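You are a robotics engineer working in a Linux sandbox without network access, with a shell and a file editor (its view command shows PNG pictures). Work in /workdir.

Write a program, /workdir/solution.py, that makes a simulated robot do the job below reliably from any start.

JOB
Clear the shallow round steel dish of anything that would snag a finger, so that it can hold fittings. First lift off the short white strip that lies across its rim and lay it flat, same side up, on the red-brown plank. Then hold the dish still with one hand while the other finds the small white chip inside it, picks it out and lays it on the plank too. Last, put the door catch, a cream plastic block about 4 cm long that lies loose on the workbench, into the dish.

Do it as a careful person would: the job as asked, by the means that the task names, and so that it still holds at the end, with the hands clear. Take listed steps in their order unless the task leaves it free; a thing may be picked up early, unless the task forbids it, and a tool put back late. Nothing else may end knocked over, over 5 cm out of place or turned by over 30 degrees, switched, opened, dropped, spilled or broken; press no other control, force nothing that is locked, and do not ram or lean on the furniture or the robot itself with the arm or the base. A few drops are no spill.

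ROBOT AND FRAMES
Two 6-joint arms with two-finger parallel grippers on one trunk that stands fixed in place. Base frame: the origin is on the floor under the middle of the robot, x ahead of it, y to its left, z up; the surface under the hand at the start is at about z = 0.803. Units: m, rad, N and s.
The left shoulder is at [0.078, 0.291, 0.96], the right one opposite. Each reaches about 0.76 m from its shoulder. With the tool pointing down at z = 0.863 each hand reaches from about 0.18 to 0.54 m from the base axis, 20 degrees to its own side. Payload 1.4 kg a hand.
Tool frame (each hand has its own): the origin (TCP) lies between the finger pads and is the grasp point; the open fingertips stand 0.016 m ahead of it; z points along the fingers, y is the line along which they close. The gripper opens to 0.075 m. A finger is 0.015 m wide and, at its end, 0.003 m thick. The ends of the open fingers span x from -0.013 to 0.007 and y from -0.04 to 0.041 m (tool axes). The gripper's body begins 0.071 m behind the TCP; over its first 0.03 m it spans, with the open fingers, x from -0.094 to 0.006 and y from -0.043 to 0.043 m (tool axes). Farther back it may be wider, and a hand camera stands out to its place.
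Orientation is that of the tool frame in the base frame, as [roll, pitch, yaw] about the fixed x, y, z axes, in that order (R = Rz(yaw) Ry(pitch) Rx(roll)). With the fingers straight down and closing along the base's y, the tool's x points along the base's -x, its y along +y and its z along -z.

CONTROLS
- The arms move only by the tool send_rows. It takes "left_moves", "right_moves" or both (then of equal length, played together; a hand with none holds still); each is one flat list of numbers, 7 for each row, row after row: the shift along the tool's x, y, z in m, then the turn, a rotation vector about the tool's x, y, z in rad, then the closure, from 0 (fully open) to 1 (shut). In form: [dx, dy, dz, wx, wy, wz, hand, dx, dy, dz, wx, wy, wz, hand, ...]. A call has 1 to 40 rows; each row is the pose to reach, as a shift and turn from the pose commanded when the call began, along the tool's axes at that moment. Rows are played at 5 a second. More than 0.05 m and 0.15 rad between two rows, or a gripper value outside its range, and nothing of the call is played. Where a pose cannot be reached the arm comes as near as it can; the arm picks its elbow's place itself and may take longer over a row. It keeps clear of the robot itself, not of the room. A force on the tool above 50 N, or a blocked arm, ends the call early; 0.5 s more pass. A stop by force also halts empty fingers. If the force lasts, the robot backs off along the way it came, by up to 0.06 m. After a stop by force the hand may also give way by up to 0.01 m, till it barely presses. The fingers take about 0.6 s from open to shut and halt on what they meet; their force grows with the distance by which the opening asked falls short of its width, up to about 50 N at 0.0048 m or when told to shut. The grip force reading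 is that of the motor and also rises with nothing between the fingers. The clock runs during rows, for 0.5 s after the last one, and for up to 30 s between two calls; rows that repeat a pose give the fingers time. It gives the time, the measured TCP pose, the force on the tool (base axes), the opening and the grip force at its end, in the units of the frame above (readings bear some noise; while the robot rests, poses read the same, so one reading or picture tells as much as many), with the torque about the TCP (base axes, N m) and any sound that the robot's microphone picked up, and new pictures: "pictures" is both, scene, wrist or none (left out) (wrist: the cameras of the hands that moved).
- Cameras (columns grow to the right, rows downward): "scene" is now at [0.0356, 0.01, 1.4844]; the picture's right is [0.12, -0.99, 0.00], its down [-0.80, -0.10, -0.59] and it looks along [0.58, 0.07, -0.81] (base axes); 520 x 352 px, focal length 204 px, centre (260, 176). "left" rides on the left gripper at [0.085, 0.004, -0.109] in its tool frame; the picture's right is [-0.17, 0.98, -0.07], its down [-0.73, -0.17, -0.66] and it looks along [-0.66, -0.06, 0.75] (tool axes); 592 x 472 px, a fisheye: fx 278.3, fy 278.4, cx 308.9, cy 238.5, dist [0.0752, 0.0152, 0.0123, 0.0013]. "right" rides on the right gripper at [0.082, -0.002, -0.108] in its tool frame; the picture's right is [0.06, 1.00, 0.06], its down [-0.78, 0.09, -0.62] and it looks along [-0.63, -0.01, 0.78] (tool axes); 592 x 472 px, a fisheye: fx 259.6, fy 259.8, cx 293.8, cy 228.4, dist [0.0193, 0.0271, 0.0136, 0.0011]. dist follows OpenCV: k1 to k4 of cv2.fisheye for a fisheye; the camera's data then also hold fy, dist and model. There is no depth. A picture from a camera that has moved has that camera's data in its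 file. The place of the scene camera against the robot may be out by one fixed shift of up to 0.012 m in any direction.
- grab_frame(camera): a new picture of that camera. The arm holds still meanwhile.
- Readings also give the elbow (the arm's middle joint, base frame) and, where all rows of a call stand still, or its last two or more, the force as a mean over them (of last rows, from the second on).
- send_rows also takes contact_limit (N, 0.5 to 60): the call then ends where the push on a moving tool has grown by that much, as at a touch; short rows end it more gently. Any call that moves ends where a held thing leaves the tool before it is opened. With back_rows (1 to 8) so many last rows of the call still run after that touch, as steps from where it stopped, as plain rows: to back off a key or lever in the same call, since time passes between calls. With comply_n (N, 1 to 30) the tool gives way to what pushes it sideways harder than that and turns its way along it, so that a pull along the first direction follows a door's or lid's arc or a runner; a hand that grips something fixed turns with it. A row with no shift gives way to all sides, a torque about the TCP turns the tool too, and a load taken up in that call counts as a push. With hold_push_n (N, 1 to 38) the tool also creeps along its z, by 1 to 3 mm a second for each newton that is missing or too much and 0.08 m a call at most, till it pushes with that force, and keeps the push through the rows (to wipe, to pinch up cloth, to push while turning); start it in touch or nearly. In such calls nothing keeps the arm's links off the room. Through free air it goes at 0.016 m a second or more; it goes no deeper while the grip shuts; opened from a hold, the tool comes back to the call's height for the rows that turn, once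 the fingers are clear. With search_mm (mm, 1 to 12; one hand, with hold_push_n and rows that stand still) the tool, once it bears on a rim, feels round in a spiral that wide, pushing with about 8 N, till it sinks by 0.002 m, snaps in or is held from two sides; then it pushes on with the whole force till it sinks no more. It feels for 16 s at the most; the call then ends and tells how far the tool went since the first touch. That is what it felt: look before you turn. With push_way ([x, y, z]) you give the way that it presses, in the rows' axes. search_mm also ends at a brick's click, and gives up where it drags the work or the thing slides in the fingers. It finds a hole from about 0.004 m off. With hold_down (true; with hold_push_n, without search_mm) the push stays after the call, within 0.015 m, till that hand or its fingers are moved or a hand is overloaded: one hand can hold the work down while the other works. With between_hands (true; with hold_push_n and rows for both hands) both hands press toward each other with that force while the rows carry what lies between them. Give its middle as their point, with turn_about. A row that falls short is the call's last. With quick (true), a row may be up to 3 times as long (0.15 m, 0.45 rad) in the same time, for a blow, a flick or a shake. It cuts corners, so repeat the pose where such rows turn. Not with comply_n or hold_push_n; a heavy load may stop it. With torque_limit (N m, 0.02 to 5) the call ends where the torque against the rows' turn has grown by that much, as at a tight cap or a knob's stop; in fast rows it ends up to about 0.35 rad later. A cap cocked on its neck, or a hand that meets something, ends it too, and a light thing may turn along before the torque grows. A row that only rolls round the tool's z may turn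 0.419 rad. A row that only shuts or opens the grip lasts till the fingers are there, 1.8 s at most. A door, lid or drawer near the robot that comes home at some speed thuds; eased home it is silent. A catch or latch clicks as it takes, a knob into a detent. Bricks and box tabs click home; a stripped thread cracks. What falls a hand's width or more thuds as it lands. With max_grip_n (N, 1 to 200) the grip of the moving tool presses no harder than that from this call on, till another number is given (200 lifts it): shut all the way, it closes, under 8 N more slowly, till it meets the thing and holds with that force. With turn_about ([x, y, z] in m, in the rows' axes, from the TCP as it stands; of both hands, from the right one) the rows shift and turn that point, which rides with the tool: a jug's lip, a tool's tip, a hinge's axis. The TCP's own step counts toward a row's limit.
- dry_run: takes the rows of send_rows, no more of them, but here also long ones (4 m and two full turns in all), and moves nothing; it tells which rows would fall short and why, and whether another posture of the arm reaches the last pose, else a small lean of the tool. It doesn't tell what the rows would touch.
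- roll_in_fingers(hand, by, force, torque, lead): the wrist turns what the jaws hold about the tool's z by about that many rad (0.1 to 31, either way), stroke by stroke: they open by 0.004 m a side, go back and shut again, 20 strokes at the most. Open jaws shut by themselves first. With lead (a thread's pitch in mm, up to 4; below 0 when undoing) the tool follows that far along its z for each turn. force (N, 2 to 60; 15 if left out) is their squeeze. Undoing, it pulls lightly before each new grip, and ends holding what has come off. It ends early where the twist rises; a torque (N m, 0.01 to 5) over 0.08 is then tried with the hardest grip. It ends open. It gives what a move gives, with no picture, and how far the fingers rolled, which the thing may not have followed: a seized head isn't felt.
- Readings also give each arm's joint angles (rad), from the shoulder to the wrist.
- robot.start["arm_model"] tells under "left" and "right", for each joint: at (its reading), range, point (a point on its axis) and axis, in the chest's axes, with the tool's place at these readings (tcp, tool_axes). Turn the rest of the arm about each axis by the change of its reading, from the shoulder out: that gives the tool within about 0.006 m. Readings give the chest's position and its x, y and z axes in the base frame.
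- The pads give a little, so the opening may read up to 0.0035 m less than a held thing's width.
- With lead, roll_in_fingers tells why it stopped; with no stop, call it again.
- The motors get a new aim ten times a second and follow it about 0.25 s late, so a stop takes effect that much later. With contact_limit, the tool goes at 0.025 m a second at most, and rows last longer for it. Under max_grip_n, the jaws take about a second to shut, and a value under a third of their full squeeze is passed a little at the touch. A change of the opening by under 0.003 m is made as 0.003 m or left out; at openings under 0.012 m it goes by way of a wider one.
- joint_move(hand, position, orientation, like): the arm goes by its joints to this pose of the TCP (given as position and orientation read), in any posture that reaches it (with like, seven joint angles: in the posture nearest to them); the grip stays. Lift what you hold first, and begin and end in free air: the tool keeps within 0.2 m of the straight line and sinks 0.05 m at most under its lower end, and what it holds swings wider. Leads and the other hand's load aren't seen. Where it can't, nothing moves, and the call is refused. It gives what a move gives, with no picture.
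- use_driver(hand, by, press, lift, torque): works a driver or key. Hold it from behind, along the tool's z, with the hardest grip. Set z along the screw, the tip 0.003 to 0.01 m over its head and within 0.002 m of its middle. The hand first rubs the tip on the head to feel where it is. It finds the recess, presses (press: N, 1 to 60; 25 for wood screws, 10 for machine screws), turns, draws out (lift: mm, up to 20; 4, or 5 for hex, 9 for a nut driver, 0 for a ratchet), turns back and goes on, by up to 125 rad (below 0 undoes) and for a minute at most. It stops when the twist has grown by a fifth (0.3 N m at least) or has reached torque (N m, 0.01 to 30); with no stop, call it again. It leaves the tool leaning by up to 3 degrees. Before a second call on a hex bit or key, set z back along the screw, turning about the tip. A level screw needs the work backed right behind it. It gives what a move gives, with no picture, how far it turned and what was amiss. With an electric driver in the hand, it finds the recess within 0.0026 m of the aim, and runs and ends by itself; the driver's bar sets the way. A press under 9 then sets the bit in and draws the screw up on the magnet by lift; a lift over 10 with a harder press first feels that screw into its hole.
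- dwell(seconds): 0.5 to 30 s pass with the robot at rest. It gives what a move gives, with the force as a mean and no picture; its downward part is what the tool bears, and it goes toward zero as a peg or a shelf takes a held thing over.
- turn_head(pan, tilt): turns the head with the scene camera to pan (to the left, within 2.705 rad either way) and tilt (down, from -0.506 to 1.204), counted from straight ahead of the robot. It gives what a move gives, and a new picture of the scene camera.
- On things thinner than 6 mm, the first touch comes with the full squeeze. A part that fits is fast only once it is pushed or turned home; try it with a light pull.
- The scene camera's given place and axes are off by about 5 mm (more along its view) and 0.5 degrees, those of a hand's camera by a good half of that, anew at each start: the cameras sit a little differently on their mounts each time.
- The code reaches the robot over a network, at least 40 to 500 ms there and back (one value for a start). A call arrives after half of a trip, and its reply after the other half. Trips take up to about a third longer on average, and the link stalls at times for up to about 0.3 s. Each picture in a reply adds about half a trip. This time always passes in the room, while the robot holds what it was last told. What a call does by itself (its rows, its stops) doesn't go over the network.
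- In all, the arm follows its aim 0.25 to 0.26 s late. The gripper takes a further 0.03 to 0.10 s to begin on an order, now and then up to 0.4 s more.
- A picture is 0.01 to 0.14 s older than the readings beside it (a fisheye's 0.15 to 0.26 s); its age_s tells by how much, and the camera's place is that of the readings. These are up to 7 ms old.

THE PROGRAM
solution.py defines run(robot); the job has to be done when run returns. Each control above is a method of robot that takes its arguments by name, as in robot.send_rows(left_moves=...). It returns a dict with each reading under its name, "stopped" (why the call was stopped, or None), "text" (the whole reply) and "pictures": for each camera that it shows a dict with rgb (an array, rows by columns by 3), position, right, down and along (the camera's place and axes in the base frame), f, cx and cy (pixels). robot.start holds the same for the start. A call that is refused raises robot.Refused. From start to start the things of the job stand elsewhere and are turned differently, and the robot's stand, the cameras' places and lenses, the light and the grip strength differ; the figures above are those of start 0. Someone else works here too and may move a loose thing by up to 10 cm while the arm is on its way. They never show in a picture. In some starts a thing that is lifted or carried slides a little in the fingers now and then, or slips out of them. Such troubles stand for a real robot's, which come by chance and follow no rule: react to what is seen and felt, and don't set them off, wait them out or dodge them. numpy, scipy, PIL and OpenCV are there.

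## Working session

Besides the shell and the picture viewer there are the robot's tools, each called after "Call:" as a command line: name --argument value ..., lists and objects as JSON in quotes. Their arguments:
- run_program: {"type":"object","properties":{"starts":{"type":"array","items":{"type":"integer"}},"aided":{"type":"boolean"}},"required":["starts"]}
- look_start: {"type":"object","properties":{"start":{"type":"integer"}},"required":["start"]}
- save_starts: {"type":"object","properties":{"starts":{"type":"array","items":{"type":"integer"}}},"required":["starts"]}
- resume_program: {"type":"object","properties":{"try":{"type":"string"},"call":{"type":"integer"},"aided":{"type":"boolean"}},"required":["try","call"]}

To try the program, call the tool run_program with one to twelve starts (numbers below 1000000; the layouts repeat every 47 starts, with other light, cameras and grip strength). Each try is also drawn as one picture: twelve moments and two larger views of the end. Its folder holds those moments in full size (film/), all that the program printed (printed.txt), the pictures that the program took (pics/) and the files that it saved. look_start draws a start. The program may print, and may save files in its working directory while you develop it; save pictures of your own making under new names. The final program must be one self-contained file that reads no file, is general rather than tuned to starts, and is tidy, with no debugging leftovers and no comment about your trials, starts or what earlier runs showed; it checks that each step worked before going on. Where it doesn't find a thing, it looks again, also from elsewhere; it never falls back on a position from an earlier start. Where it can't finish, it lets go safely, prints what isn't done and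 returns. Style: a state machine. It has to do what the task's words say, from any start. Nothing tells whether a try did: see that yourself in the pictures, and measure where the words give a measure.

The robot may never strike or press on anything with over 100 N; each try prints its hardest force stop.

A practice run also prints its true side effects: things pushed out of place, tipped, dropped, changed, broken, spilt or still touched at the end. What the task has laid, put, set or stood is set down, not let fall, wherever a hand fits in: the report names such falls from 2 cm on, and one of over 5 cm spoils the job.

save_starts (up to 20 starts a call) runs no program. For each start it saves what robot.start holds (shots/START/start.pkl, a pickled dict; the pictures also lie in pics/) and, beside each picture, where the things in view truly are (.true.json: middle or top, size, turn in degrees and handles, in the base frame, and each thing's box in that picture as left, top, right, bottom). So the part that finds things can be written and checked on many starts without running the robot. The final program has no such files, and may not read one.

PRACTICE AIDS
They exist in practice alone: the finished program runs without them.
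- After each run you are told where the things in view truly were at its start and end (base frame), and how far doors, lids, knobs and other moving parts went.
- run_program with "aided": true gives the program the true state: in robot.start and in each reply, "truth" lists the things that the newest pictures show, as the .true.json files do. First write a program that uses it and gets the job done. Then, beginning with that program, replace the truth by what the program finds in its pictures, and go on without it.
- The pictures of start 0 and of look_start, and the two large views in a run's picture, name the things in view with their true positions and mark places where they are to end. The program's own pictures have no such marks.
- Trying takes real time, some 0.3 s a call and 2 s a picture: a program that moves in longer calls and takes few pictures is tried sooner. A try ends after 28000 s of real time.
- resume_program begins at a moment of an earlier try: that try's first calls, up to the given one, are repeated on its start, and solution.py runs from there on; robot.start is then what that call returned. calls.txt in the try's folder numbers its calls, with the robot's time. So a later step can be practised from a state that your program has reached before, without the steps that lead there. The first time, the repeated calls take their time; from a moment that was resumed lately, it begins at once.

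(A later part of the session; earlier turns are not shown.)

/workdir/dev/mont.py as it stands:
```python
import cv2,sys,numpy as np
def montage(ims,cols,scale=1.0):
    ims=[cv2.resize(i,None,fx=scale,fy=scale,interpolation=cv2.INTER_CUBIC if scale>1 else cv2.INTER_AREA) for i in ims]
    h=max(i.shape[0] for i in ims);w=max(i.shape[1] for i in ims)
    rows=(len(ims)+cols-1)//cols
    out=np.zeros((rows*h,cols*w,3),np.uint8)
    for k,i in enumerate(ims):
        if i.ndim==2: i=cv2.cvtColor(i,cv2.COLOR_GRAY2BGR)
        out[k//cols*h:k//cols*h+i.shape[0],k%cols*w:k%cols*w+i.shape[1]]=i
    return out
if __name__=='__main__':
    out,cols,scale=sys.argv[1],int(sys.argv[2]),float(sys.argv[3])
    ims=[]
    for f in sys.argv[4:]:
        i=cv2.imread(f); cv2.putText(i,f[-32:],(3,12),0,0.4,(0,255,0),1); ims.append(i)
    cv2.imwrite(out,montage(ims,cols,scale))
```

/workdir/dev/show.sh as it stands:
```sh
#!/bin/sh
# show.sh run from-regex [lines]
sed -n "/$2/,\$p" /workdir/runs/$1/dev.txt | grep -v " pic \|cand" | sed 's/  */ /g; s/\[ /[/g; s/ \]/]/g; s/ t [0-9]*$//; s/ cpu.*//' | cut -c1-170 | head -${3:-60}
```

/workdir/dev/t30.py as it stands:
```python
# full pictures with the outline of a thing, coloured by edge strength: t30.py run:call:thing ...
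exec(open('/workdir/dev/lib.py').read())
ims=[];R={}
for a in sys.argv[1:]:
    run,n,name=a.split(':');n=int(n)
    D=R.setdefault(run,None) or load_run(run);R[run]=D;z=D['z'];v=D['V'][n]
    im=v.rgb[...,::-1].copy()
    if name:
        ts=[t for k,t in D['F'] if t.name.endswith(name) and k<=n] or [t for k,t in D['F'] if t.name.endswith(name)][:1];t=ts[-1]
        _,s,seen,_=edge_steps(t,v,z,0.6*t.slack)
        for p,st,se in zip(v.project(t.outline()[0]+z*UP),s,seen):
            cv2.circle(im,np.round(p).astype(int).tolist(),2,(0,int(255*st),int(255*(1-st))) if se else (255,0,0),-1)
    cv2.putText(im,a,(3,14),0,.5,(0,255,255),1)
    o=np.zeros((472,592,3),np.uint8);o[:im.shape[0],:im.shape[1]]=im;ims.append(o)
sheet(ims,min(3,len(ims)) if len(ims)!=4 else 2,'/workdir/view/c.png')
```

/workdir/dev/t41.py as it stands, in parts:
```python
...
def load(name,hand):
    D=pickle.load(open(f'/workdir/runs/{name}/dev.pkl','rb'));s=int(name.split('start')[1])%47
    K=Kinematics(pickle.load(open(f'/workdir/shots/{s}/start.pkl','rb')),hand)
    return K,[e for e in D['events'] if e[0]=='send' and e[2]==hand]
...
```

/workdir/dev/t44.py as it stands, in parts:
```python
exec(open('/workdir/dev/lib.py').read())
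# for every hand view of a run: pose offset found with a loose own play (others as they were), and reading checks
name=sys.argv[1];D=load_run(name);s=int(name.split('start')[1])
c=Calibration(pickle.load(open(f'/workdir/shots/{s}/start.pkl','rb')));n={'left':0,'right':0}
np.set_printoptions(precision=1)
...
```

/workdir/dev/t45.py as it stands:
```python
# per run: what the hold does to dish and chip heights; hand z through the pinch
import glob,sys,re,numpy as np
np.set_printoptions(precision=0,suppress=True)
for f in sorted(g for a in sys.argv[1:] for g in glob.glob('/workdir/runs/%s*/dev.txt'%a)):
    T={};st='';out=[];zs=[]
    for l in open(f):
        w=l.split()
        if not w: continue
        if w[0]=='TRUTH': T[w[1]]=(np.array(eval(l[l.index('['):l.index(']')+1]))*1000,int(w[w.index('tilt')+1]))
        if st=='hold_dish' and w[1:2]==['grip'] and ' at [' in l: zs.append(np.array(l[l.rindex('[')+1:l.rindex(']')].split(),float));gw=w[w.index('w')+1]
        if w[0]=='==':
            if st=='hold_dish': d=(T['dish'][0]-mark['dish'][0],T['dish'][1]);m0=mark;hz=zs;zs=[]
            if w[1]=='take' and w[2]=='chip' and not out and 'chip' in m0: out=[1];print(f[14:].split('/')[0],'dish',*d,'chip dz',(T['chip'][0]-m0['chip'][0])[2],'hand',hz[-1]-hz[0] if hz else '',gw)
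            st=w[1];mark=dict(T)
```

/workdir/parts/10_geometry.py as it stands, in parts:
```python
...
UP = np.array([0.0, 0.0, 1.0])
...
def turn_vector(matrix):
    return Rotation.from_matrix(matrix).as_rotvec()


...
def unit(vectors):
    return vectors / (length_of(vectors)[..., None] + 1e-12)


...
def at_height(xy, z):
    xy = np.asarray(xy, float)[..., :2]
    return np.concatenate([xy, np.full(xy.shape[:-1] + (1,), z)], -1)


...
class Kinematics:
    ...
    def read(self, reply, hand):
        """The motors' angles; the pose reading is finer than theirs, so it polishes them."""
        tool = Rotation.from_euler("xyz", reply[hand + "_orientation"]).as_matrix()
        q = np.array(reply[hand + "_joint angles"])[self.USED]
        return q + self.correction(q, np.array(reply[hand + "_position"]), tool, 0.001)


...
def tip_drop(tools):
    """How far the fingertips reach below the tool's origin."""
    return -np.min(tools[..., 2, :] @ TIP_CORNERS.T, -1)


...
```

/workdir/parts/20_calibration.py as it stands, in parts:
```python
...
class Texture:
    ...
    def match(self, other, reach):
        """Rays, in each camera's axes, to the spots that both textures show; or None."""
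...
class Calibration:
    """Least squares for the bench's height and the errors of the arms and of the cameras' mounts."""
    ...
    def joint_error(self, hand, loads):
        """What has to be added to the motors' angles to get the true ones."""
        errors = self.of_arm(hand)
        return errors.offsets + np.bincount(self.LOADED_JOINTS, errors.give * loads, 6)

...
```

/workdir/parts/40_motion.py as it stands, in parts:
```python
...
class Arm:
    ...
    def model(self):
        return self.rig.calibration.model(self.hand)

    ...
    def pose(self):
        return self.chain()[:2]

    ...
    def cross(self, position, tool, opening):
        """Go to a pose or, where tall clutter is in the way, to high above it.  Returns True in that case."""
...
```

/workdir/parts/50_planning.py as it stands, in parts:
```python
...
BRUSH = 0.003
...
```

Call:
run_program --starts '[22,69,116,163,114,108,28,29]' --aided true

```text
start 22: the program ran to its end; ended at 477 s after 205 calls; force stops 0; side effects: none; picture: runs/017_start22/film.png
truly, at the start (base frame, m): short trim strip middle [0.636, 0.02, 0.829], turned 84.0 degrees; hardwood plank middle [0.529, -0.194, 0.8], turned -11.0 degrees; steel parts dish middle [0.636, 0.02, 0.809], turned 84.0 degrees; plastic chip middle [0.634, -0.003, 0.796], turned 84.0 degrees; door catch middle [0.5, 0.224, 0.802], turned -17.0 degrees
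truly, at the end (base frame, m): short trim strip middle [0.505, -0.19, 0.811], turned -7.0 degrees; hardwood plank middle [0.533, -0.194, 0.8], turned -12.0 degrees; steel parts dish middle [0.638, 0.022, 0.809], turned 84.0 degrees; plastic chip middle [0.64, -0.217, 0.809], turned 122.0 degrees; door catch middle [0.634, 0.026, 0.806], turned -110.0 degrees; screw tub middle [0.527, -0.587, 0.834], turned 67.0 degrees
take: the chip is not in the fingers
take: the door catch is no longer where it was
Done: the strip and the chip lie on the plank, the door catch in the dish.

start 69: the program ran to its end; ended at 526 s after 202 calls; force stops 0; side effects: none; picture: runs/017_start69/film.png
truly, at the start (base frame, m): short trim strip middle [0.636, 0.02, 0.829], turned 84.0 degrees; hardwood plank middle [0.529, -0.194, 0.8], turned -11.0 degrees; steel parts dish middle [0.636, 0.02, 0.809], turned 84.0 degrees; plastic chip middle [0.634, -0.003, 0.796], turned 84.0 degrees; door catch middle [0.5, 0.224, 0.802], turned -17.0 degrees
truly, at the end (base frame, m): short trim strip middle [0.499, -0.19, 0.811], turned -10.0 degrees; hardwood plank middle [0.53, -0.194, 0.8], turned -11.0 degrees; steel parts dish middle [0.637, 0.017, 0.809], turned 80.0 degrees; plastic chip middle [0.639, -0.003, 0.796], turned 73.0 degrees; door catch middle [0.5, 0.224, 0.802], turned -17.0 degrees; screw tub middle [0.527, -0.587, 0.834], turned 67.0 degrees
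take: the chip is not in the fingers
take: the chip is not in the fingers
take: the chip is not in the fingers
take: there is no way to grasp the chip
take: there is no way to grasp the chip
take: there is no way to grasp the chip
take: there is no way to grasp the chip
take: there is no way to grasp the chip
take: there is no way to grasp the chip
take: there is no way to grasp the chip
Not done: lay the chip on the plank while the dish is held; put the door catch into the dish

start 116: the program ran to its end; ended at 382 s after 167 calls; force stops 0; side effects: none; picture: runs/017_start116/film.png
truly, at the start (base frame, m): short trim strip middle [0.636, 0.02, 0.829], turned 84.0 degrees; hardwood plank middle [0.529, -0.194, 0.8], turned -11.0 degrees; steel parts dish middle [0.636, 0.02, 0.809], turned 84.0 degrees; plastic chip middle [0.634, -0.003, 0.796], turned 84.0 degrees; door catch middle [0.5, 0.224, 0.802], turned -17.0 degrees; screw tub middle [0.527, -0.587, 0.834], turned 67.0 degrees
truly, at the end (base frame, m): short trim strip middle [0.499, -0.194, 0.811], turned -12.0 degrees; hardwood plank middle [0.529, -0.194, 0.8], turned -11.0 degrees; steel parts dish middle [0.64, 0.022, 0.809], turned 89.0 degrees; plastic chip middle [0.621, -0.222, 0.809], turned 92.0 degrees; door catch middle [0.633, 0.03, 0.806], turned -110.0 degrees; screw tub middle [0.527, -0.587, 0.834], turned 67.0 degrees
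take: the strip is no longer where it was
Done: the strip and the chip lie on the plank, the door catch in the dish.

start 163: the program ran to its end; ended at 461 s after 180 calls; force stops 0; side effects: none; picture: runs/017_start163/film.png
truly, at the start (base frame, m): short trim strip middle [0.636, 0.02, 0.829], turned 84.0 degrees; hardwood plank middle [0.529, -0.194, 0.8], turned -11.0 degrees; steel parts dish middle [0.636, 0.02, 0.809], turned 84.0 degrees; plastic chip middle [0.634, -0.003, 0.796], turned 84.0 degrees; door catch middle [0.5, 0.224, 0.802], turned -17.0 degrees
truly, at the end (base frame, m): short trim strip middle [0.498, -0.189, 0.811], turned -12.0 degrees; hardwood plank middle [0.529, -0.194, 0.8], turned -11.0 degrees; steel parts dish middle [0.643, 0.025, 0.809], turned 91.0 degrees; plastic chip middle [0.626, -0.219, 0.809], turned 87.0 degrees; door catch middle [0.639, 0.031, 0.806], turned -109.0 degrees; screw tub middle [0.527, -0.587, 0.834], turned 67.0 degrees
take: the dish is no longer where it was
Done: the strip and the chip lie on the plank, the door catch in the dish.

start 114: the program ran to its end; ended at 373 s after 160 calls; force stops 0; side effects: none; picture: runs/017_start114/film.png
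truly, at the start (base frame, m): short trim strip middle [0.633, 0.036, 0.843], turned 93.0 degrees; hardwood plank middle [0.554, -0.221, 0.813], turned 147.0 degrees; steel parts dish middle [0.633, 0.036, 0.822], turned 93.0 degrees; plastic chip middle [0.634, 0.011, 0.809], turned 93.0 degrees; door catch middle [0.515, 0.175, 0.815], turned 157.0 degrees
truly, at the end (base frame, m): short trim strip middle [0.512, -0.196, 0.825], turned -33.0 degrees; hardwood plank middle [0.554, -0.221, 0.813], turned 147.0 degrees; steel parts dish middle [0.631, 0.039, 0.822], turned 91.0 degrees; plastic chip middle [0.628, -0.276, 0.823], turned 85.0 degrees; door catch middle [0.622, 0.046, 0.819], turned 70.0 degrees
Done: the strip and the chip lie on the plank, the door catch in the dish.

start 108: the program ran to its end; ended at 399 s after 166 calls; force stops 0; side effects: none; picture: runs/017_start108/film.png
truly, at the start (base frame, m): short trim strip middle [0.627, 0.058, 0.84], turned 95.0 degrees; hardwood plank middle [0.562, -0.204, 0.811], turned 34.0 degrees; steel parts dish middle [0.627, 0.058, 0.82], turned 95.0 degrees; plastic chip middle [0.629, 0.035, 0.807], turned 95.0 degrees; door catch middle [0.496, 0.171, 0.813], turned -65.0 degrees; screw tub middle [0.683, -0.553, 0.844], turned 56.0 degrees
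truly, at the end (base frame, m): short trim strip middle [0.534, -0.224, 0.822], turned 32.0 degrees; hardwood plank middle [0.562, -0.204, 0.811], turned 33.0 degrees; steel parts dish middle [0.623, 0.058, 0.82], turned 92.0 degrees; plastic chip middle [0.652, -0.145, 0.821], turned 108.0 degrees; door catch middle [0.619, 0.06, 0.817], turned -110.0 degrees
take: the dish is no longer where it was
Done: the strip and the chip lie on the plank, the door catch in the dish.

start 28: the program ran to its end; ended at 367 s after 159 calls; force stops 0; side effects: none; picture: runs/017_start28/film.png
truly, at the start (base frame, m): short trim strip middle [0.494, 0.024, 0.833], turned 94.0 degrees; hardwood plank middle [0.543, -0.242, 0.804], turned 13.0 degrees; steel parts dish middle [0.494, 0.024, 0.813], turned 94.0 degrees; plastic chip middle [0.495, 0.001, 0.801], turned 94.0 degrees; door catch middle [0.372, 0.213, 0.806], turned -7.0 degrees
truly, at the end (base frame, m): short trim strip middle [0.545, -0.249, 0.815], turned 13.0 degrees; hardwood plank middle [0.546, -0.242, 0.804], turned 13.0 degrees; steel parts dish middle [0.495, 0.025, 0.813], turned 96.0 degrees; plastic chip middle [0.407, -0.282, 0.814], turned 71.0 degrees; door catch middle [0.494, 0.025, 0.809], turned -80.0 degrees; screw tub middle [0.532, -0.599, 0.838], turned 139.0 degrees
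Done: the strip and the chip lie on the plank, the door catch in the dish.

start 29: the program ran to its end; ended at 446 s after 175 calls; force stops 0; side effects: none; picture: runs/017_start29/film.png
truly, at the start (base frame, m): short trim strip middle [0.49, 0.025, 0.835], turned 92.0 degrees; hardwood plank middle [0.42, -0.158, 0.804], turned 6.0 degrees; steel parts dish middle [0.49, 0.025, 0.813], turned 92.0 degrees; plastic chip middle [0.49, 0.0, 0.801], turned 92.0 degrees; door catch middle [0.337, 0.098, 0.806], turned 66.0 degrees
truly, at the end (base frame, m): short trim strip middle [0.332, -0.169, 0.815], turned 5.0 degrees; hardwood plank middle [0.421, -0.159, 0.804], turned 5.0 degrees; steel parts dish middle [0.486, 0.023, 0.813], turned 91.0 degrees; plastic chip middle [0.549, -0.144, 0.814], turned 20.0 degrees; door catch middle [0.486, 0.022, 0.81], turned 59.0 degrees; screw tub middle [0.439, -0.625, 0.838], turned 55.0 degrees
Done: the strip and the chip lie on the plank, the door catch in the dish.
```

```bash
cd /workdir && python dev/sum.py 017; python dev/t45.py 017; grep -H " touch r.* h [345]\.[0-9] " runs/017*/dev.txt | sed 's/runs.017_//; s/.dev.txt.//; s/  */ /g; s/\[ /[/g; s/ \]/]/g; s/ w .*//; s/ touch//'
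```

```text
017_start22 take-strip[6 2 0] t1 w20.4 fall7 hold[1 1 2] t1 take-chip[-2 -2 -1] t1 w10.0 take-chip[5 5 0] t2 w16.3 fall0 take-catch[-23 -70  0] t0 w take-catch[1 0 0] t0 w19.2 fall0 LOW catch:0.01/0.02/1.00
017_start28 take-strip[-1 0 0] t0 w18.7 fall7 hold[1 1 0] t1 take-chip[-1 1 0] t0 w15.5 fall0 take-catch[0 0 0] t0 w19.9 fall1 LOW
017_start29 take-strip[-1 0 0] t0 w20.1 fall9 hold[-1 0 1] t0 take-chip[2 0 0] t0 w17.3 fall0 take-catch[0 -1 0] t0 w19.4 fall1 LOW strip:0.17/0.18/1.00 catch:0.27/0.55/1.00
017_start69 take-strip[4 1 0] t0 w19.8 fall6 hold[-1 1 1] t1 take-chip[0 -2 -1] t1 w9.9 take-chip[3 6 0] t1 w8.2 take-chip[4 -1 -1] t1 w9.8 take-chip[0 0 0] t1 w take-chip[0 0 0] t1 w take-chip[0 0 0] t1 w take-chip[0 0 0] t1 w take-chip[0 0 0] t1 w take-chip[0 0 0] t1 w take-chip[0 0 0] t1 w LOW dish:0.28/0.31/0.77
017_start108 take-strip[7 3 0] t1 w19.8 fall7 hold[-4 0 0] t1 take-chip[0 0 0] t1 w take-chip[3 2 0] t1 w15.8 fall0 take-catch[0 0 0] t0 w18.7 fall0 LOW dish:0.27/1.00/0.85 catch:0.41/0.53/1.00
017_start114 take-strip[2 4 1] t1 w20.6 fall11 hold[-3 2 0] t0 take-chip[3 5 0] t0 w18.3 fall1 take-catch[0 0 0] t0 w19.9 fall1 LOW plank:0.00/0.00/0.00 plank:0.00/0.00/0.00
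017_start116 take-strip[0 0 0] t0 w take-strip[4 1 0] t0 w19.2 fall9 hold[4 1 1] t2 take-chip[0 -1 -1] t1 w16.2 fall4 take-catch[0 0 1] t0 w19.2 fall0 LOW strip:0.26/0.25/1.00
017_start163 take-strip[4 0 0] t0 w19.2 fall12 hold[6 3 1] t2 take-chip[0 0 0] t1 w take-chip[2 2 -2] t0 w16.0 fall3 take-catch[0 0 0] t0 w19.5 fall1 LOW strip:0.33/0.34/1.00 dish:0.18/0.61/0.81 dish:0.21/0.64/0.83
017_start108 dish [-4.  0.  0.] 1 chip dz 0.0 hand [ 0. -0. -0.] 2.7
017_start114 dish [-3.  2.  0.] 0 chip dz 0.0 hand [ 1. -1.  0.] 2.8
017_start116 dish [4. 1. 1.] 2 chip dz 2.0 hand [ 2. -1. -1.] 2.7
017_start163 dish [6. 3. 1.] 2 chip dz 2.0 hand [ 1. -2.  0.] 2.5
017_start22 dish [1. 1. 2.] 1 chip dz 2.0 hand [ 0. -0.  0.] 3.3
017_start28 dish [1. 1. 0.] 1 chip dz 0.0 hand [-1.  0.  0.] 3.6
017_start29 dish [-1.  0.  1.] 0 chip dz 0.0 hand [ 1. -1.  1.] 2.4
017_start69 dish [-1.  1.  1.] 1 chip dz 2.0 hand [ 0. -0. -0.] 3.5
start108 #109 r to [606.4 35.5] h 4.1 ang [7.6 42. 0.] err [0.9 0.9 -1.4] [0. -0.4 -0.2] F [4.1, 2.3, 2.9]
start114 #103 r to [618.8 9.9] h 4.0 ang [7.1 42. 0.] err [5.5 3.2 -1.5] [0.8 -2.1 0.] F [2.0, 1.0, 3.7]
start116 #104 r to [646.3 -1.2] h 4.0 ang [14. 45. 0.] err [6. 3. 2.9] [1. -1.9 0.2] F [2.8, 2.1, 2.1]
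start116 #106 r to [646.3 -1.2] h 4.0 ang [14. 45. 0.] err [6.3 1.9 3.2] [0.8 -1.9 -0.1] F [-4.6, -2.5, 1.7]
start163 #113 r to [647.7 -3.5] h 4.0 ang [13.7 45. 0.] err [1.6 1.7 4.4] [0.4 -0.5 0.2] F [-6.0, -4.0, 2.3]
start163 #115 r to [647.7 -3.5] h 4.0 ang [13.7 45. 0.] err [4.1 2.7 4.3] [0.6 -1.2 0.1] F [-0.6, 0.2, 2.0]
start22 #103 r to [638.3 -2.2] h 4.0 ang [10.4 45. 0.] err [6.2 4.3 -1.4] [1.1 -2. -0.1] F [1.3, 0.3, 3.0]
start22 #124 r to [631.4 -4.4] h 4.0 ang [10.9 45. 0.] err [3.3 3.7 5.7] [1.1 -1.4 -0.] F [1.8, 1.0, 1.8]
start22 #128 r to [631.4 -4.4] h 4.0 ang [10.9 45. 0.] err [2. 3. -0.8] [0.9 -0.9 0.1] F [-4.1, -1.9, 1.9]
start28 #99 r to [502. -1.] h 4.0 ang [98.7 27. 0.] err [-0.4 -0.3 0.] [-0.1 0.3 0.1] F [2.6, 1.5, 4.1]
start29 #93 r to [484.9 -2.] h 3.9 ang [93.5 21. 0.] err [-0.7 0.4 0.7] [-0.1 0.1 -0.] F [5.2, 4.1, 3.8]
start69 #101 r to [637.1 1.5] h 4.0 ang [5.3 45. 0.] err [3.4 2.3 1.8] [0.6 -0.9 0.] F [-0.3, -0.5, 2.1]
start69 #118 r to [628.4 0.3] h 3.8 ang [7.3 45. 0.] err [2.1 1.3 7.] [0.5 -0.7 0.2] F [-3.9, -1.1, 2.3]
start69 #120 r to [628.4 0.3] h 3.8 ang [7.3 45. 0.] err [0.6 0.2 1.8] [0.2 -0.2 -0.] F [-0.2, 0.6, 2.3]
start69 #142 r to [639. -11.3] h 3.9 ang [54.3 45. 0.] err [2.4 1. 8.6] [0.2 -0.8 0.2] F [6.0, 3.2, 2.5]
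start69 #144 r to [639. -11.3] h 3.9 ang [54.3 45. 0.] err [-1.5 -0.3 5.6] [-0.2 0.6 0.2] F [0.6, 1.3, 2.4]
```

```bash
cd /workdir && dev/show.sh 017_start69 "== hold_dish" 150 | grep -v " move \|settle l\|grip l \[0.0[01][358]" | sed 's/ F \[[^]]*\]//; s/ size.*ERR/ ERR/' | head -75; python dev/t30.py 017_start69:95:chip >/dev/null 2>&1; grep -n "pic right" runs/017_start69/dev.txt | sed -n '14,26p' | cut -c1-60
```

```text
== hold_dish chip call 67
 FOUND dish xy [647.2 24.1] yaw 0.0 ERR [9.2 2.1] yaw 11.0
 still dish True before 1.00 0.92 after 1.00 0.92 shift [-1. 1.2]
 TRUTH dish [0.637, 0.022, 0.809] 79.0 tilt 0 [0.791, 0.826] 
 TRUTH chip [0.633, -0.001, 0.797] 79.0 tilt 0 [0.795, 0.798] 
 TRUTH dish [0.638, 0.022, 0.809] 79.0 tilt 0 [0.791, 0.827] 
 TRUTH chip [0.633, -0.001, 0.797] 80.0 tilt 0 [0.795, 0.798] 
 #82 grip l [0.0015] w 3.5 gf 18.3 at [604.1 73.1 826.7]
 TRUTH dish [0.637, 0.023, 0.81] 79.0 tilt 1 [0.792, 0.828] 
 TRUTH chip [0.632, 0.0, 0.798] 80.0 tilt 1 [0.796, 0.799] 
== locate chip call 83
 FOUND dish xy [647.2 24.8] yaw 0.0 ERR [10.2 1.8] yaw 11.0
 FOUND chip xy [644. 2.9] yaw 80.3 ERR [12. 2.9] yaw 0.3
== take chip call 89
 still dish True before 0.62 0.83 after 0.87 0.81 shift [-3.7 4.3]
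 #94 settle r to [637.1 1.5] h 16.9 ang [5.3 45. 0.] err [-1. -0. -1.1] [0.1 0.1 0.] w 27.0
 TRUTH chip [0.632, 0.0, 0.797] 80.0 tilt 1 [0.796, 0.799] 
 #101 touch r to [637.1 1.5] h 4.0 ang [5.3 45. 0.] err [3.4 2.3 1.8] [0.6 -0.9 0.] w 27.0
 TRUTH dish [0.637, 0.023, 0.809] 79.0 tilt 1 [0.791, 0.828] 
 TRUTH chip [0.632, -0.002, 0.797] 77.0 tilt 1 [0.795, 0.798] 
 #102 grip r [0.0089, 25.0] w 9.9 gf 0.0 at [645.6 4.3 809.6]
!! TROUBLE take Trouble('the chip is not in the fingers')
== recover chip call 102
 TRUTH chip [0.631, -0.002, 0.797] 77.0 tilt 1 [0.795, 0.798] 
 #103 grip r [0.0271] w 27.0 gf 0.0 at [645.6 4.2 809.5]
 TRUTH dish [0.637, 0.023, 0.809] 80.0 tilt 1 [0.791, 0.828] 
 TRUTH chip [0.632, -0.002, 0.797] 78.0 tilt 1 [0.796, 0.799] 
== locate chip call 104
 TRUTH dish [0.637, 0.023, 0.81] 80.0 tilt 1 [0.791, 0.828] 
 TRUTH dish [0.637, 0.023, 0.81] 79.0 tilt 1 [0.791, 0.828] 
 TRUTH chip [0.632, -0.002, 0.797] 77.0 tilt 1 [0.796, 0.799] 
 FOUND dish xy [647. 25.] yaw -0.0 ERR [10. 2.] yaw 11.0
 FOUND chip xy [643.2 0.3] yaw 77.3 ERR [11.2 2.3] yaw 0.3
== take chip call 112
 still dish True before 0.81 0.83 after 0.82 0.79 shift [-1.3 1.3]
 #115 settle r to [628.4 0.3] h 16.9 ang [7.3 45. 0.] err [-0.7 -0.1 -0.4] [-0.2 0.1 -0.1] w 37.1
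 TRUTH dish [0.637, 0.023, 0.809] 79.0 tilt 1 [0.791, 0.828] 
 #118 touch r to [628.4 0.3] h 3.8 ang [7.3 45. 0.] err [2.1 1.3 7.] [0.5 -0.7 0.2] w 37.1
 TRUTH dish [0.637, 0.023, 0.809] 80.0 tilt 1 [0.791, 0.828] 
 TRUTH chip [0.632, -0.002, 0.797] 78.0 tilt 1 [0.795, 0.798] 
 #119 grip r [0.0209] w 20.2 gf 0.0 at [629. 0.4 810.5]
 #120 touch r to [628.4 0.3] h 3.8 ang [7.3 45. 0.] err [0.6 0.2 1.8] [0.2 -0.2 -0.] w 20.2
 TRUTH dish [0.637, 0.024, 0.809] 80.0 tilt 1 [0.791, 0.828] 
 TRUTH chip [0.635, 0.004, 0.797] 74.0 tilt 1 [0.795, 0.798] 
 #121 grip r [0.0089, 25.0] w 8.2 gf 0.2 at [628.8 0.3 808.]
!! TROUBLE take Trouble('the chip is not in the fingers')
== recover chip call 121
 TRUTH dish [0.636, 0.019, 0.81] 80.0 tilt 1 [0.791, 0.828] 
 TRUTH chip [0.634, -0.001, 0.797] 75.0 tilt 1 [0.795, 0.799] 
 #122 grip r [0.0381] w 37.1 gf 0.0 at [630. 2.4 809.1]
== locate chip call 123
 TRUTH chip [0.635, -0.001, 0.797] 75.0 tilt 1 [0.796, 0.799] 
 TRUTH chip [0.635, -0.001, 0.798] 75.0 tilt 1 [0.796, 0.799] 
 FOUND dish xy [645.9 20.6] yaw -0.0 ERR [9.9 1.6] yaw 10.0
 FOUND chip xy [646. 1.7] yaw 74.3 ERR [11. 2.7] yaw -0.7
== take chip call 131
 still dish True before 0.28 0.77 after 0.31 0.77 shift [-2.7 1.3]
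 TRUTH chip [0.634, 0.0, 0.797] 75.0 tilt 1 [0.795, 0.799] 
 TRUTH dish [0.636, 0.019, 0.809] 80.0 tilt 1 [0.791, 0.828] 
 TRUTH chip [0.634, -0.001, 0.797] 74.0 tilt 1 [0.795, 0.798] 
 TRUTH chip [0.634, 0.0, 0.797] 75.0 tilt 1 [0.795, 0.798] 
 #138 settle r to [639. -11.3] h 16.9 ang [54.3 45. 0.] err [0.6 0. 0.2] [-0.1 -0.1 0.1] w 39.0
 TRUTH chip [0.634, -0.001, 0.797] 75.0 tilt 1 [0.795, 0.798] 
 TRUTH dish [0.635, 0.019, 0.809] 79.0 tilt 1 [0.79, 0.828] 
 TRUTH chip [0.634, -0.001, 0.797] 74.0 tilt 1 [0.795, 0.798] 
 TRUTH dish [0.635, 0.018, 0.809] 80.0 tilt 1 [0.79, 0.829] 
 #142 touch r to [639. -11.3] h 3.9 ang [54.3 45. 0.] err [2.4 1. 8.6] [0.2 -0.8 0.2] w 38.9
 TRUTH chip [0.634, -0.002, 0.797] 74.0 tilt 1 [0.795, 0.798] 
 #143 grip r [0.0209] w 19.8 gf 0.1 at [636.8 -12. 814.8]
 TRUTH chip [0.635, -0.001, 0.797] 75.0 tilt 1 [0.795, 0.798] 
 #144 touch r to [639. -11.3] h 3.9 ang [54.3 45. 0.] err [-1.5 -0.3 5.6] [-0.2 0.6 0.2] w 19.8
 TRUTH dish [0.636, 0.019, 0.809] 80.0 tilt 1 [0.791, 0.828] 
 TRUTH chip [0.639, -0.002, 0.797] 73.0 tilt 1 [0.795, 0.798] 
 #145 grip r [0.0089, 25.0] w 9.8 gf 0.0 at [637.7 -11.1 814.]
!! TROUBLE take Trouble('the chip is not in the fingers')
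132:   #87 pic right ties 61 bench 787.9 play [0.02, -0.02, 
137:   #89 pic right ties 44 bench 787.9 play [-0.03, 0.03, 
144:   #93 pic right ties 19 bench 788.0 play [0.09, 0.06, 0
167:   #108 pic right ties 201 bench 788.1 play [-0.01, -0.0
170:   #110 pic right ties 82 bench 787.9 play [-0.01, -0.04
175:   #112 pic right ties 87 bench 787.9 play [-0.0, -0.02,
180:   #114 pic right ties 53 bench 788.0 play [0.03, 0.06, 
205:   #127 pic right ties 223 bench 788.2 play [-0.02, -0.0
208:   #129 pic right ties 85 bench 788.2 play [0.01, -0.03,
213:   #131 pic right ties 78 bench 788.1 play [-0.01, -0.04
218:   #133 pic right ties 17 bench 788.2 play [-0.19, 0.09,
254:   #151 pic right ties 116 bench 788.3 play [0.08, 0.01,
257:   #153 pic right ties 71 bench 788.2 play [0.08, -0.04,
```

```bash
cd /workdir
cat > dev/t46.py <<'E'
# touch-down sequences: per call height over plan / slide / wrist lead invariant / command below
exec(open('/workdir/dev/lib.py').read())
import re
sel=sys.argv[1]
for f in sorted(g for a in sys.argv[2:] for g in glob.glob('/workdir/runs/%s*/dev.txt'%a)):
    name=f[14:].split('/')[0];D=pickle.load(open(f[:-3]+'pkl','rb'));s=int(name.split('start')[1])%47
    c=Calibration(pickle.load(open(f'/workdir/shots/{s}/start.pkl','rb')));c.values=D['values'];E={e[1]:e for e in D['events'] if e[0]=='send'};last=0;st=''
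    for l in open(f):
        w=l.split()
        if w and w[0]=='==': st=w[1]+w[2]
        if len(w)<2 or w[0][0]!='#': continue
        n=int(w[0][1:])
        if w[1]=='touch' and re.match(sel,st):
            xy=np.array(l[l.index('[')+1:l.index(']')].split(),float)/1000;h0=float(w[w.index('h')+1]);o=[]
            for k in range(last,n+2):
                if k not in E: continue
                _,_,h,q0,c0,cmds,q,tq=E[k];K=c.nominal[h];p,R=c.model(h).pose(q+c.joint_error(h,np.r_[0,1,tq[[1,3,4]],np.tanh(tq[4]/.05)]));L=(cmds[-1]-q)*1000
                Rc=K.pose(cmds[-1])[1];Rn=K.pose(q)[1];ahead=unit(at_height(R[:,2],0));give=turn_vector(Rn@Rc.T)@np.cross(ahead,UP)*1000
                o.append('%.1f/%.1f/%d/%d'%((p[2]-tip_drop(R)-c.bench_z)*1000-h0,(p[:2]-xy)@ahead[:2]*1000,L[3]+L[2]/2,(K.pose(q)[0]-K.pose(cmds[-1])[0])[2]*1000))
            print(name[:3],name[9:],' '.join(o[:-1]),'|',o[-1])
        last=n
E
python dev/t46.py takechip 016 017
```

```text
016 22 13.2/-0.4/0/-9 2.1/-0.7/8/1 2.0/-0.7/2/4 2.3/-0.1/0/7 2.0/0.6/-2/10 1.5/1.5/-2/12 1.0/2.9/1/14 | 1.5/5.8/14/15
016 22 13.0/-0.5/4/6 10.5/-0.3/-10/10 8.4/1.6/-6/13 5.5/5.0/22/14 5.4/5.1/16/17 | 2.4/7.4/40/14
016 22 11.4/-0.3/0/5 9.6/0.0/-3/8 6.9/3.0/16/10 6.6/3.3/14/12 5.9/4.2/16/15 | 2.6/3.2/14/11
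016 22 11.4/-1.8/-5/9 8.7/0.3/-2/11 7.6/1.3/2/14 | 2.3/0.9/11/9
016 22 14.8/-0.5/-3/-10 12.3/0.1/-1/-8 8.3/-0.8/2/9 6.3/0.9/0/10 5.4/1.8/2/13 4.8/2.6/2/15 | 0.8/4.5/23/11
016 54 15.5/-0.8/0/0 8.8/-1.3/-2/5 2.0/-1.0/0/5 -0.3/-1.3/-2/6 -0.6/-1.0/-3/8 -0.8/0.0/0/11 -0.9/0.3/-5/14 | -1.1/2.9/6/13
016 61 11.9/-0.6/0/10 2.2/-0.5/2/4 2.7/0.7/3/7 0.6/1.5/7/8 0.5/1.5/2/11 0.3/1.6/-2/14 | 0.8/4.7/16/14
016 67 13.9/0.6/-1/-6 8.3/0.7/0/7 1.0/-0.8/-2/4 0.6/-0.1/0/7 0.8/2.7/12/10 0.8/6.4/34/13 0.4/6.2/28/16 | 0.5/6.2/26/16
016 69 15.1/0.5/4/6 5.5/-1.7/0/1 5.5/-1.7/-5/4 5.2/-0.7/-2/6 4.3/-0.4/-4/9 4.3/0.7/-2/11 3.9/1.6/-1/14 | 3.8/1.7/0/14
016 7 12.7/-1.9/-9/10 8.9/0.6/-12/-5 6.6/2.3/1/-4 4.6/2.1/0/-3 4.7/2.7/-1/0 4.0/3.0/-3/2 4.6/3.9/-2/5 3.1/3.8/-5/7 3.5/5.3/0/10 -1.3/4.4/-3/8 -1.5/4.9/-6/11 -1.6/5.9/-3/14 -1.4/6.8/-2/17 | -1.5/10.1/23/17
017 108 13.2/0.9/0/4 11.4/1.0/-1/10 -0.4/-1.4/3/3 -0.5/-1.0/1/5 -0.7/-0.9/0/7 -0.7/-0.8/-3/9 -0.9/-0.3/-4/10 -1.1/-0.2/-7/12 -1.5/1.1/-1/14 | -1.5/4.2/18/14
017 114 13.2/0.1/0/-7 8.5/-0.8/-6/-8 5.9/-0.1/-10/-7 5.5/0.9/-8/-5 4.0/0.6/-9/-4 2.5/0.9/-10/-4 0.8/1.2/-8/-4 0.9/1.5/-10/-2 0.7/2.0/-6/0 0.5/2.1/-6/1 0.5/2.8/-4/3 0.4/3.0/-4/5 0.3/3.1/-7/7 0.3/4.3/-4/9 0.2/4.5/-5/11 -0.3/4.9/-4/12 -0.4/5.6/-1/14 | -0.1/8.3/17/14
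017 116 14.4/-0.6/3/-3 11.8/1.5/2/5 7.4/-0.1/1/6 4.6/1.4/3/6 4.5/1.7/1/8 4.6/1.9/0/10 4.2/2.7/0/12 3.9/4.3/7/13 3.4/6.6/21/15 | 3.8/6.6/16/15
017 116 3.8/6.6/16/15 3.6/6.7/13/17 | 3.5/6.7/13/17
017 163 11.6/-0.6/2/-1 5.4/-0.5/3/6 5.0/0.5/5/7 4.4/1.6/10/9 4.4/1.5/6/11 4.5/1.5/2/13 4.4/1.7/0/15 | 4.6/4.4/15/15
017 163 4.6/4.4/15/15 4.4/4.4/12/16 | 4.5/4.7/13/17
017 22 11.9/0.7/0/-6 2.0/-1.4/3/2 2.0/-1.2/1/4 2.7/-0.6/-1/7 1.5/-0.1/1/8 1.0/1.9/12/9 0.9/1.9/8/11 1.0/2.2/6/13 -0.2/4.2/19/14 -0.9/6.5/33/15 | -0.9/5.9/27/15
017 22 11.8/-0.3/-5/9 9.3/0.6/1/-2 6.7/3.2/24/10 6.6/3.2/20/12 6.4/3.6/21/13 5.9/4.1/24/15 | 0.1/2.0/18/9
017 22 0.1/2.0/18/9 0.0/1.9/14/11 -0.2/2.1/11/13 -0.7/2.7/12/14 | -0.6/3.5/14/14
017 28 12.0/0.4/1/4 5.8/0.3/-7/6 5.0/0.7/-7/7 2.9/0.8/-7/7 0.9/0.4/-7/7 0.4/0.4/-9/9 0.1/0.5/-12/10 -0.1/0.9/-16/12 | 0.1/2.0/-9/12
017 29 13.1/2.0/0/7 5.1/-0.6/0/5 3.3/-0.5/0/5 1.8/-0.2/0/6 0.6/-0.3/0/7 0.4/-0.2/-3/8 0.3/-0.2/-7/10 | 0.5/-0.4/-1/11
017 69 11.3/-1.5/0/9 6.5/-0.5/-5/8 4.9/-0.2/-5/8 2.7/0.1/-4/8 2.9/1.0/-4/10 1.9/1.5/-1/11 2.1/2.6/3/13 1.5/3.2/3/15 | 0.8/8.2/36/14
017 69 12.3/-1.6/-4/10 9.2/0.5/-4/11 7.7/1.8/3/14 7.1/2.3/15/18 | 1.7/0.5/13/12
017 69 1.7/0.5/13/12 1.6/0.5/10/14 | -0.8/0.4/14/12
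017 69 13.3/-0.0/0/9 11.8/2.3/16/-1 11.0/2.9/31/13 10.0/2.6/45/17 8.9/2.1/48/18 | 5.9/-1.9/17/16
017 69 5.9/-1.9/17/16 5.7/-1.2/19/17 | 5.7/-1.0/26/17
```

```bash
cd /workdir && ls parts dev && wc -l parts/*.py
```

```text
dev:
ba.py
build.sh
cam.py
cover.py
e1.py
e2.py
e3.py
ed.py
exp1.py
exp2.py
exp_base.py
fit1.py
hooks.py
kin.py
lib.py
mont.py
plan_test.py
show.sh
sum.py
summ.py
t1.py
t10.py
t11.py
t12.py
t13.py
t14.py
t15.py
t16.py
t17.py
t18.py
t19.py
t2.py
t20.py
t21.py
t22.py
t23.py
t3.py
t30.py
t31.py
t32.py
t33.py
t34.py
t35.py
t36.py
t4.py
t40.py
t41.py
t42.py
t43.py
t44.py
t45.py
t46.py
t5.py
t6.py
t7.py
t8.py
t9.py
x_jm.py
x_noise.py

parts:
10_geometry.py
20_calibration.py
30_things.py
40_motion.py
50_planning.py
60_finding.py
70_job.py
  327 parts/10_geometry.py
  268 parts/20_calibration.py
  286 parts/30_things.py
  311 parts/40_motion.py
  167 parts/50_planning.py
  132 parts/60_finding.py
  244 parts/70_job.py
 1735 total
```

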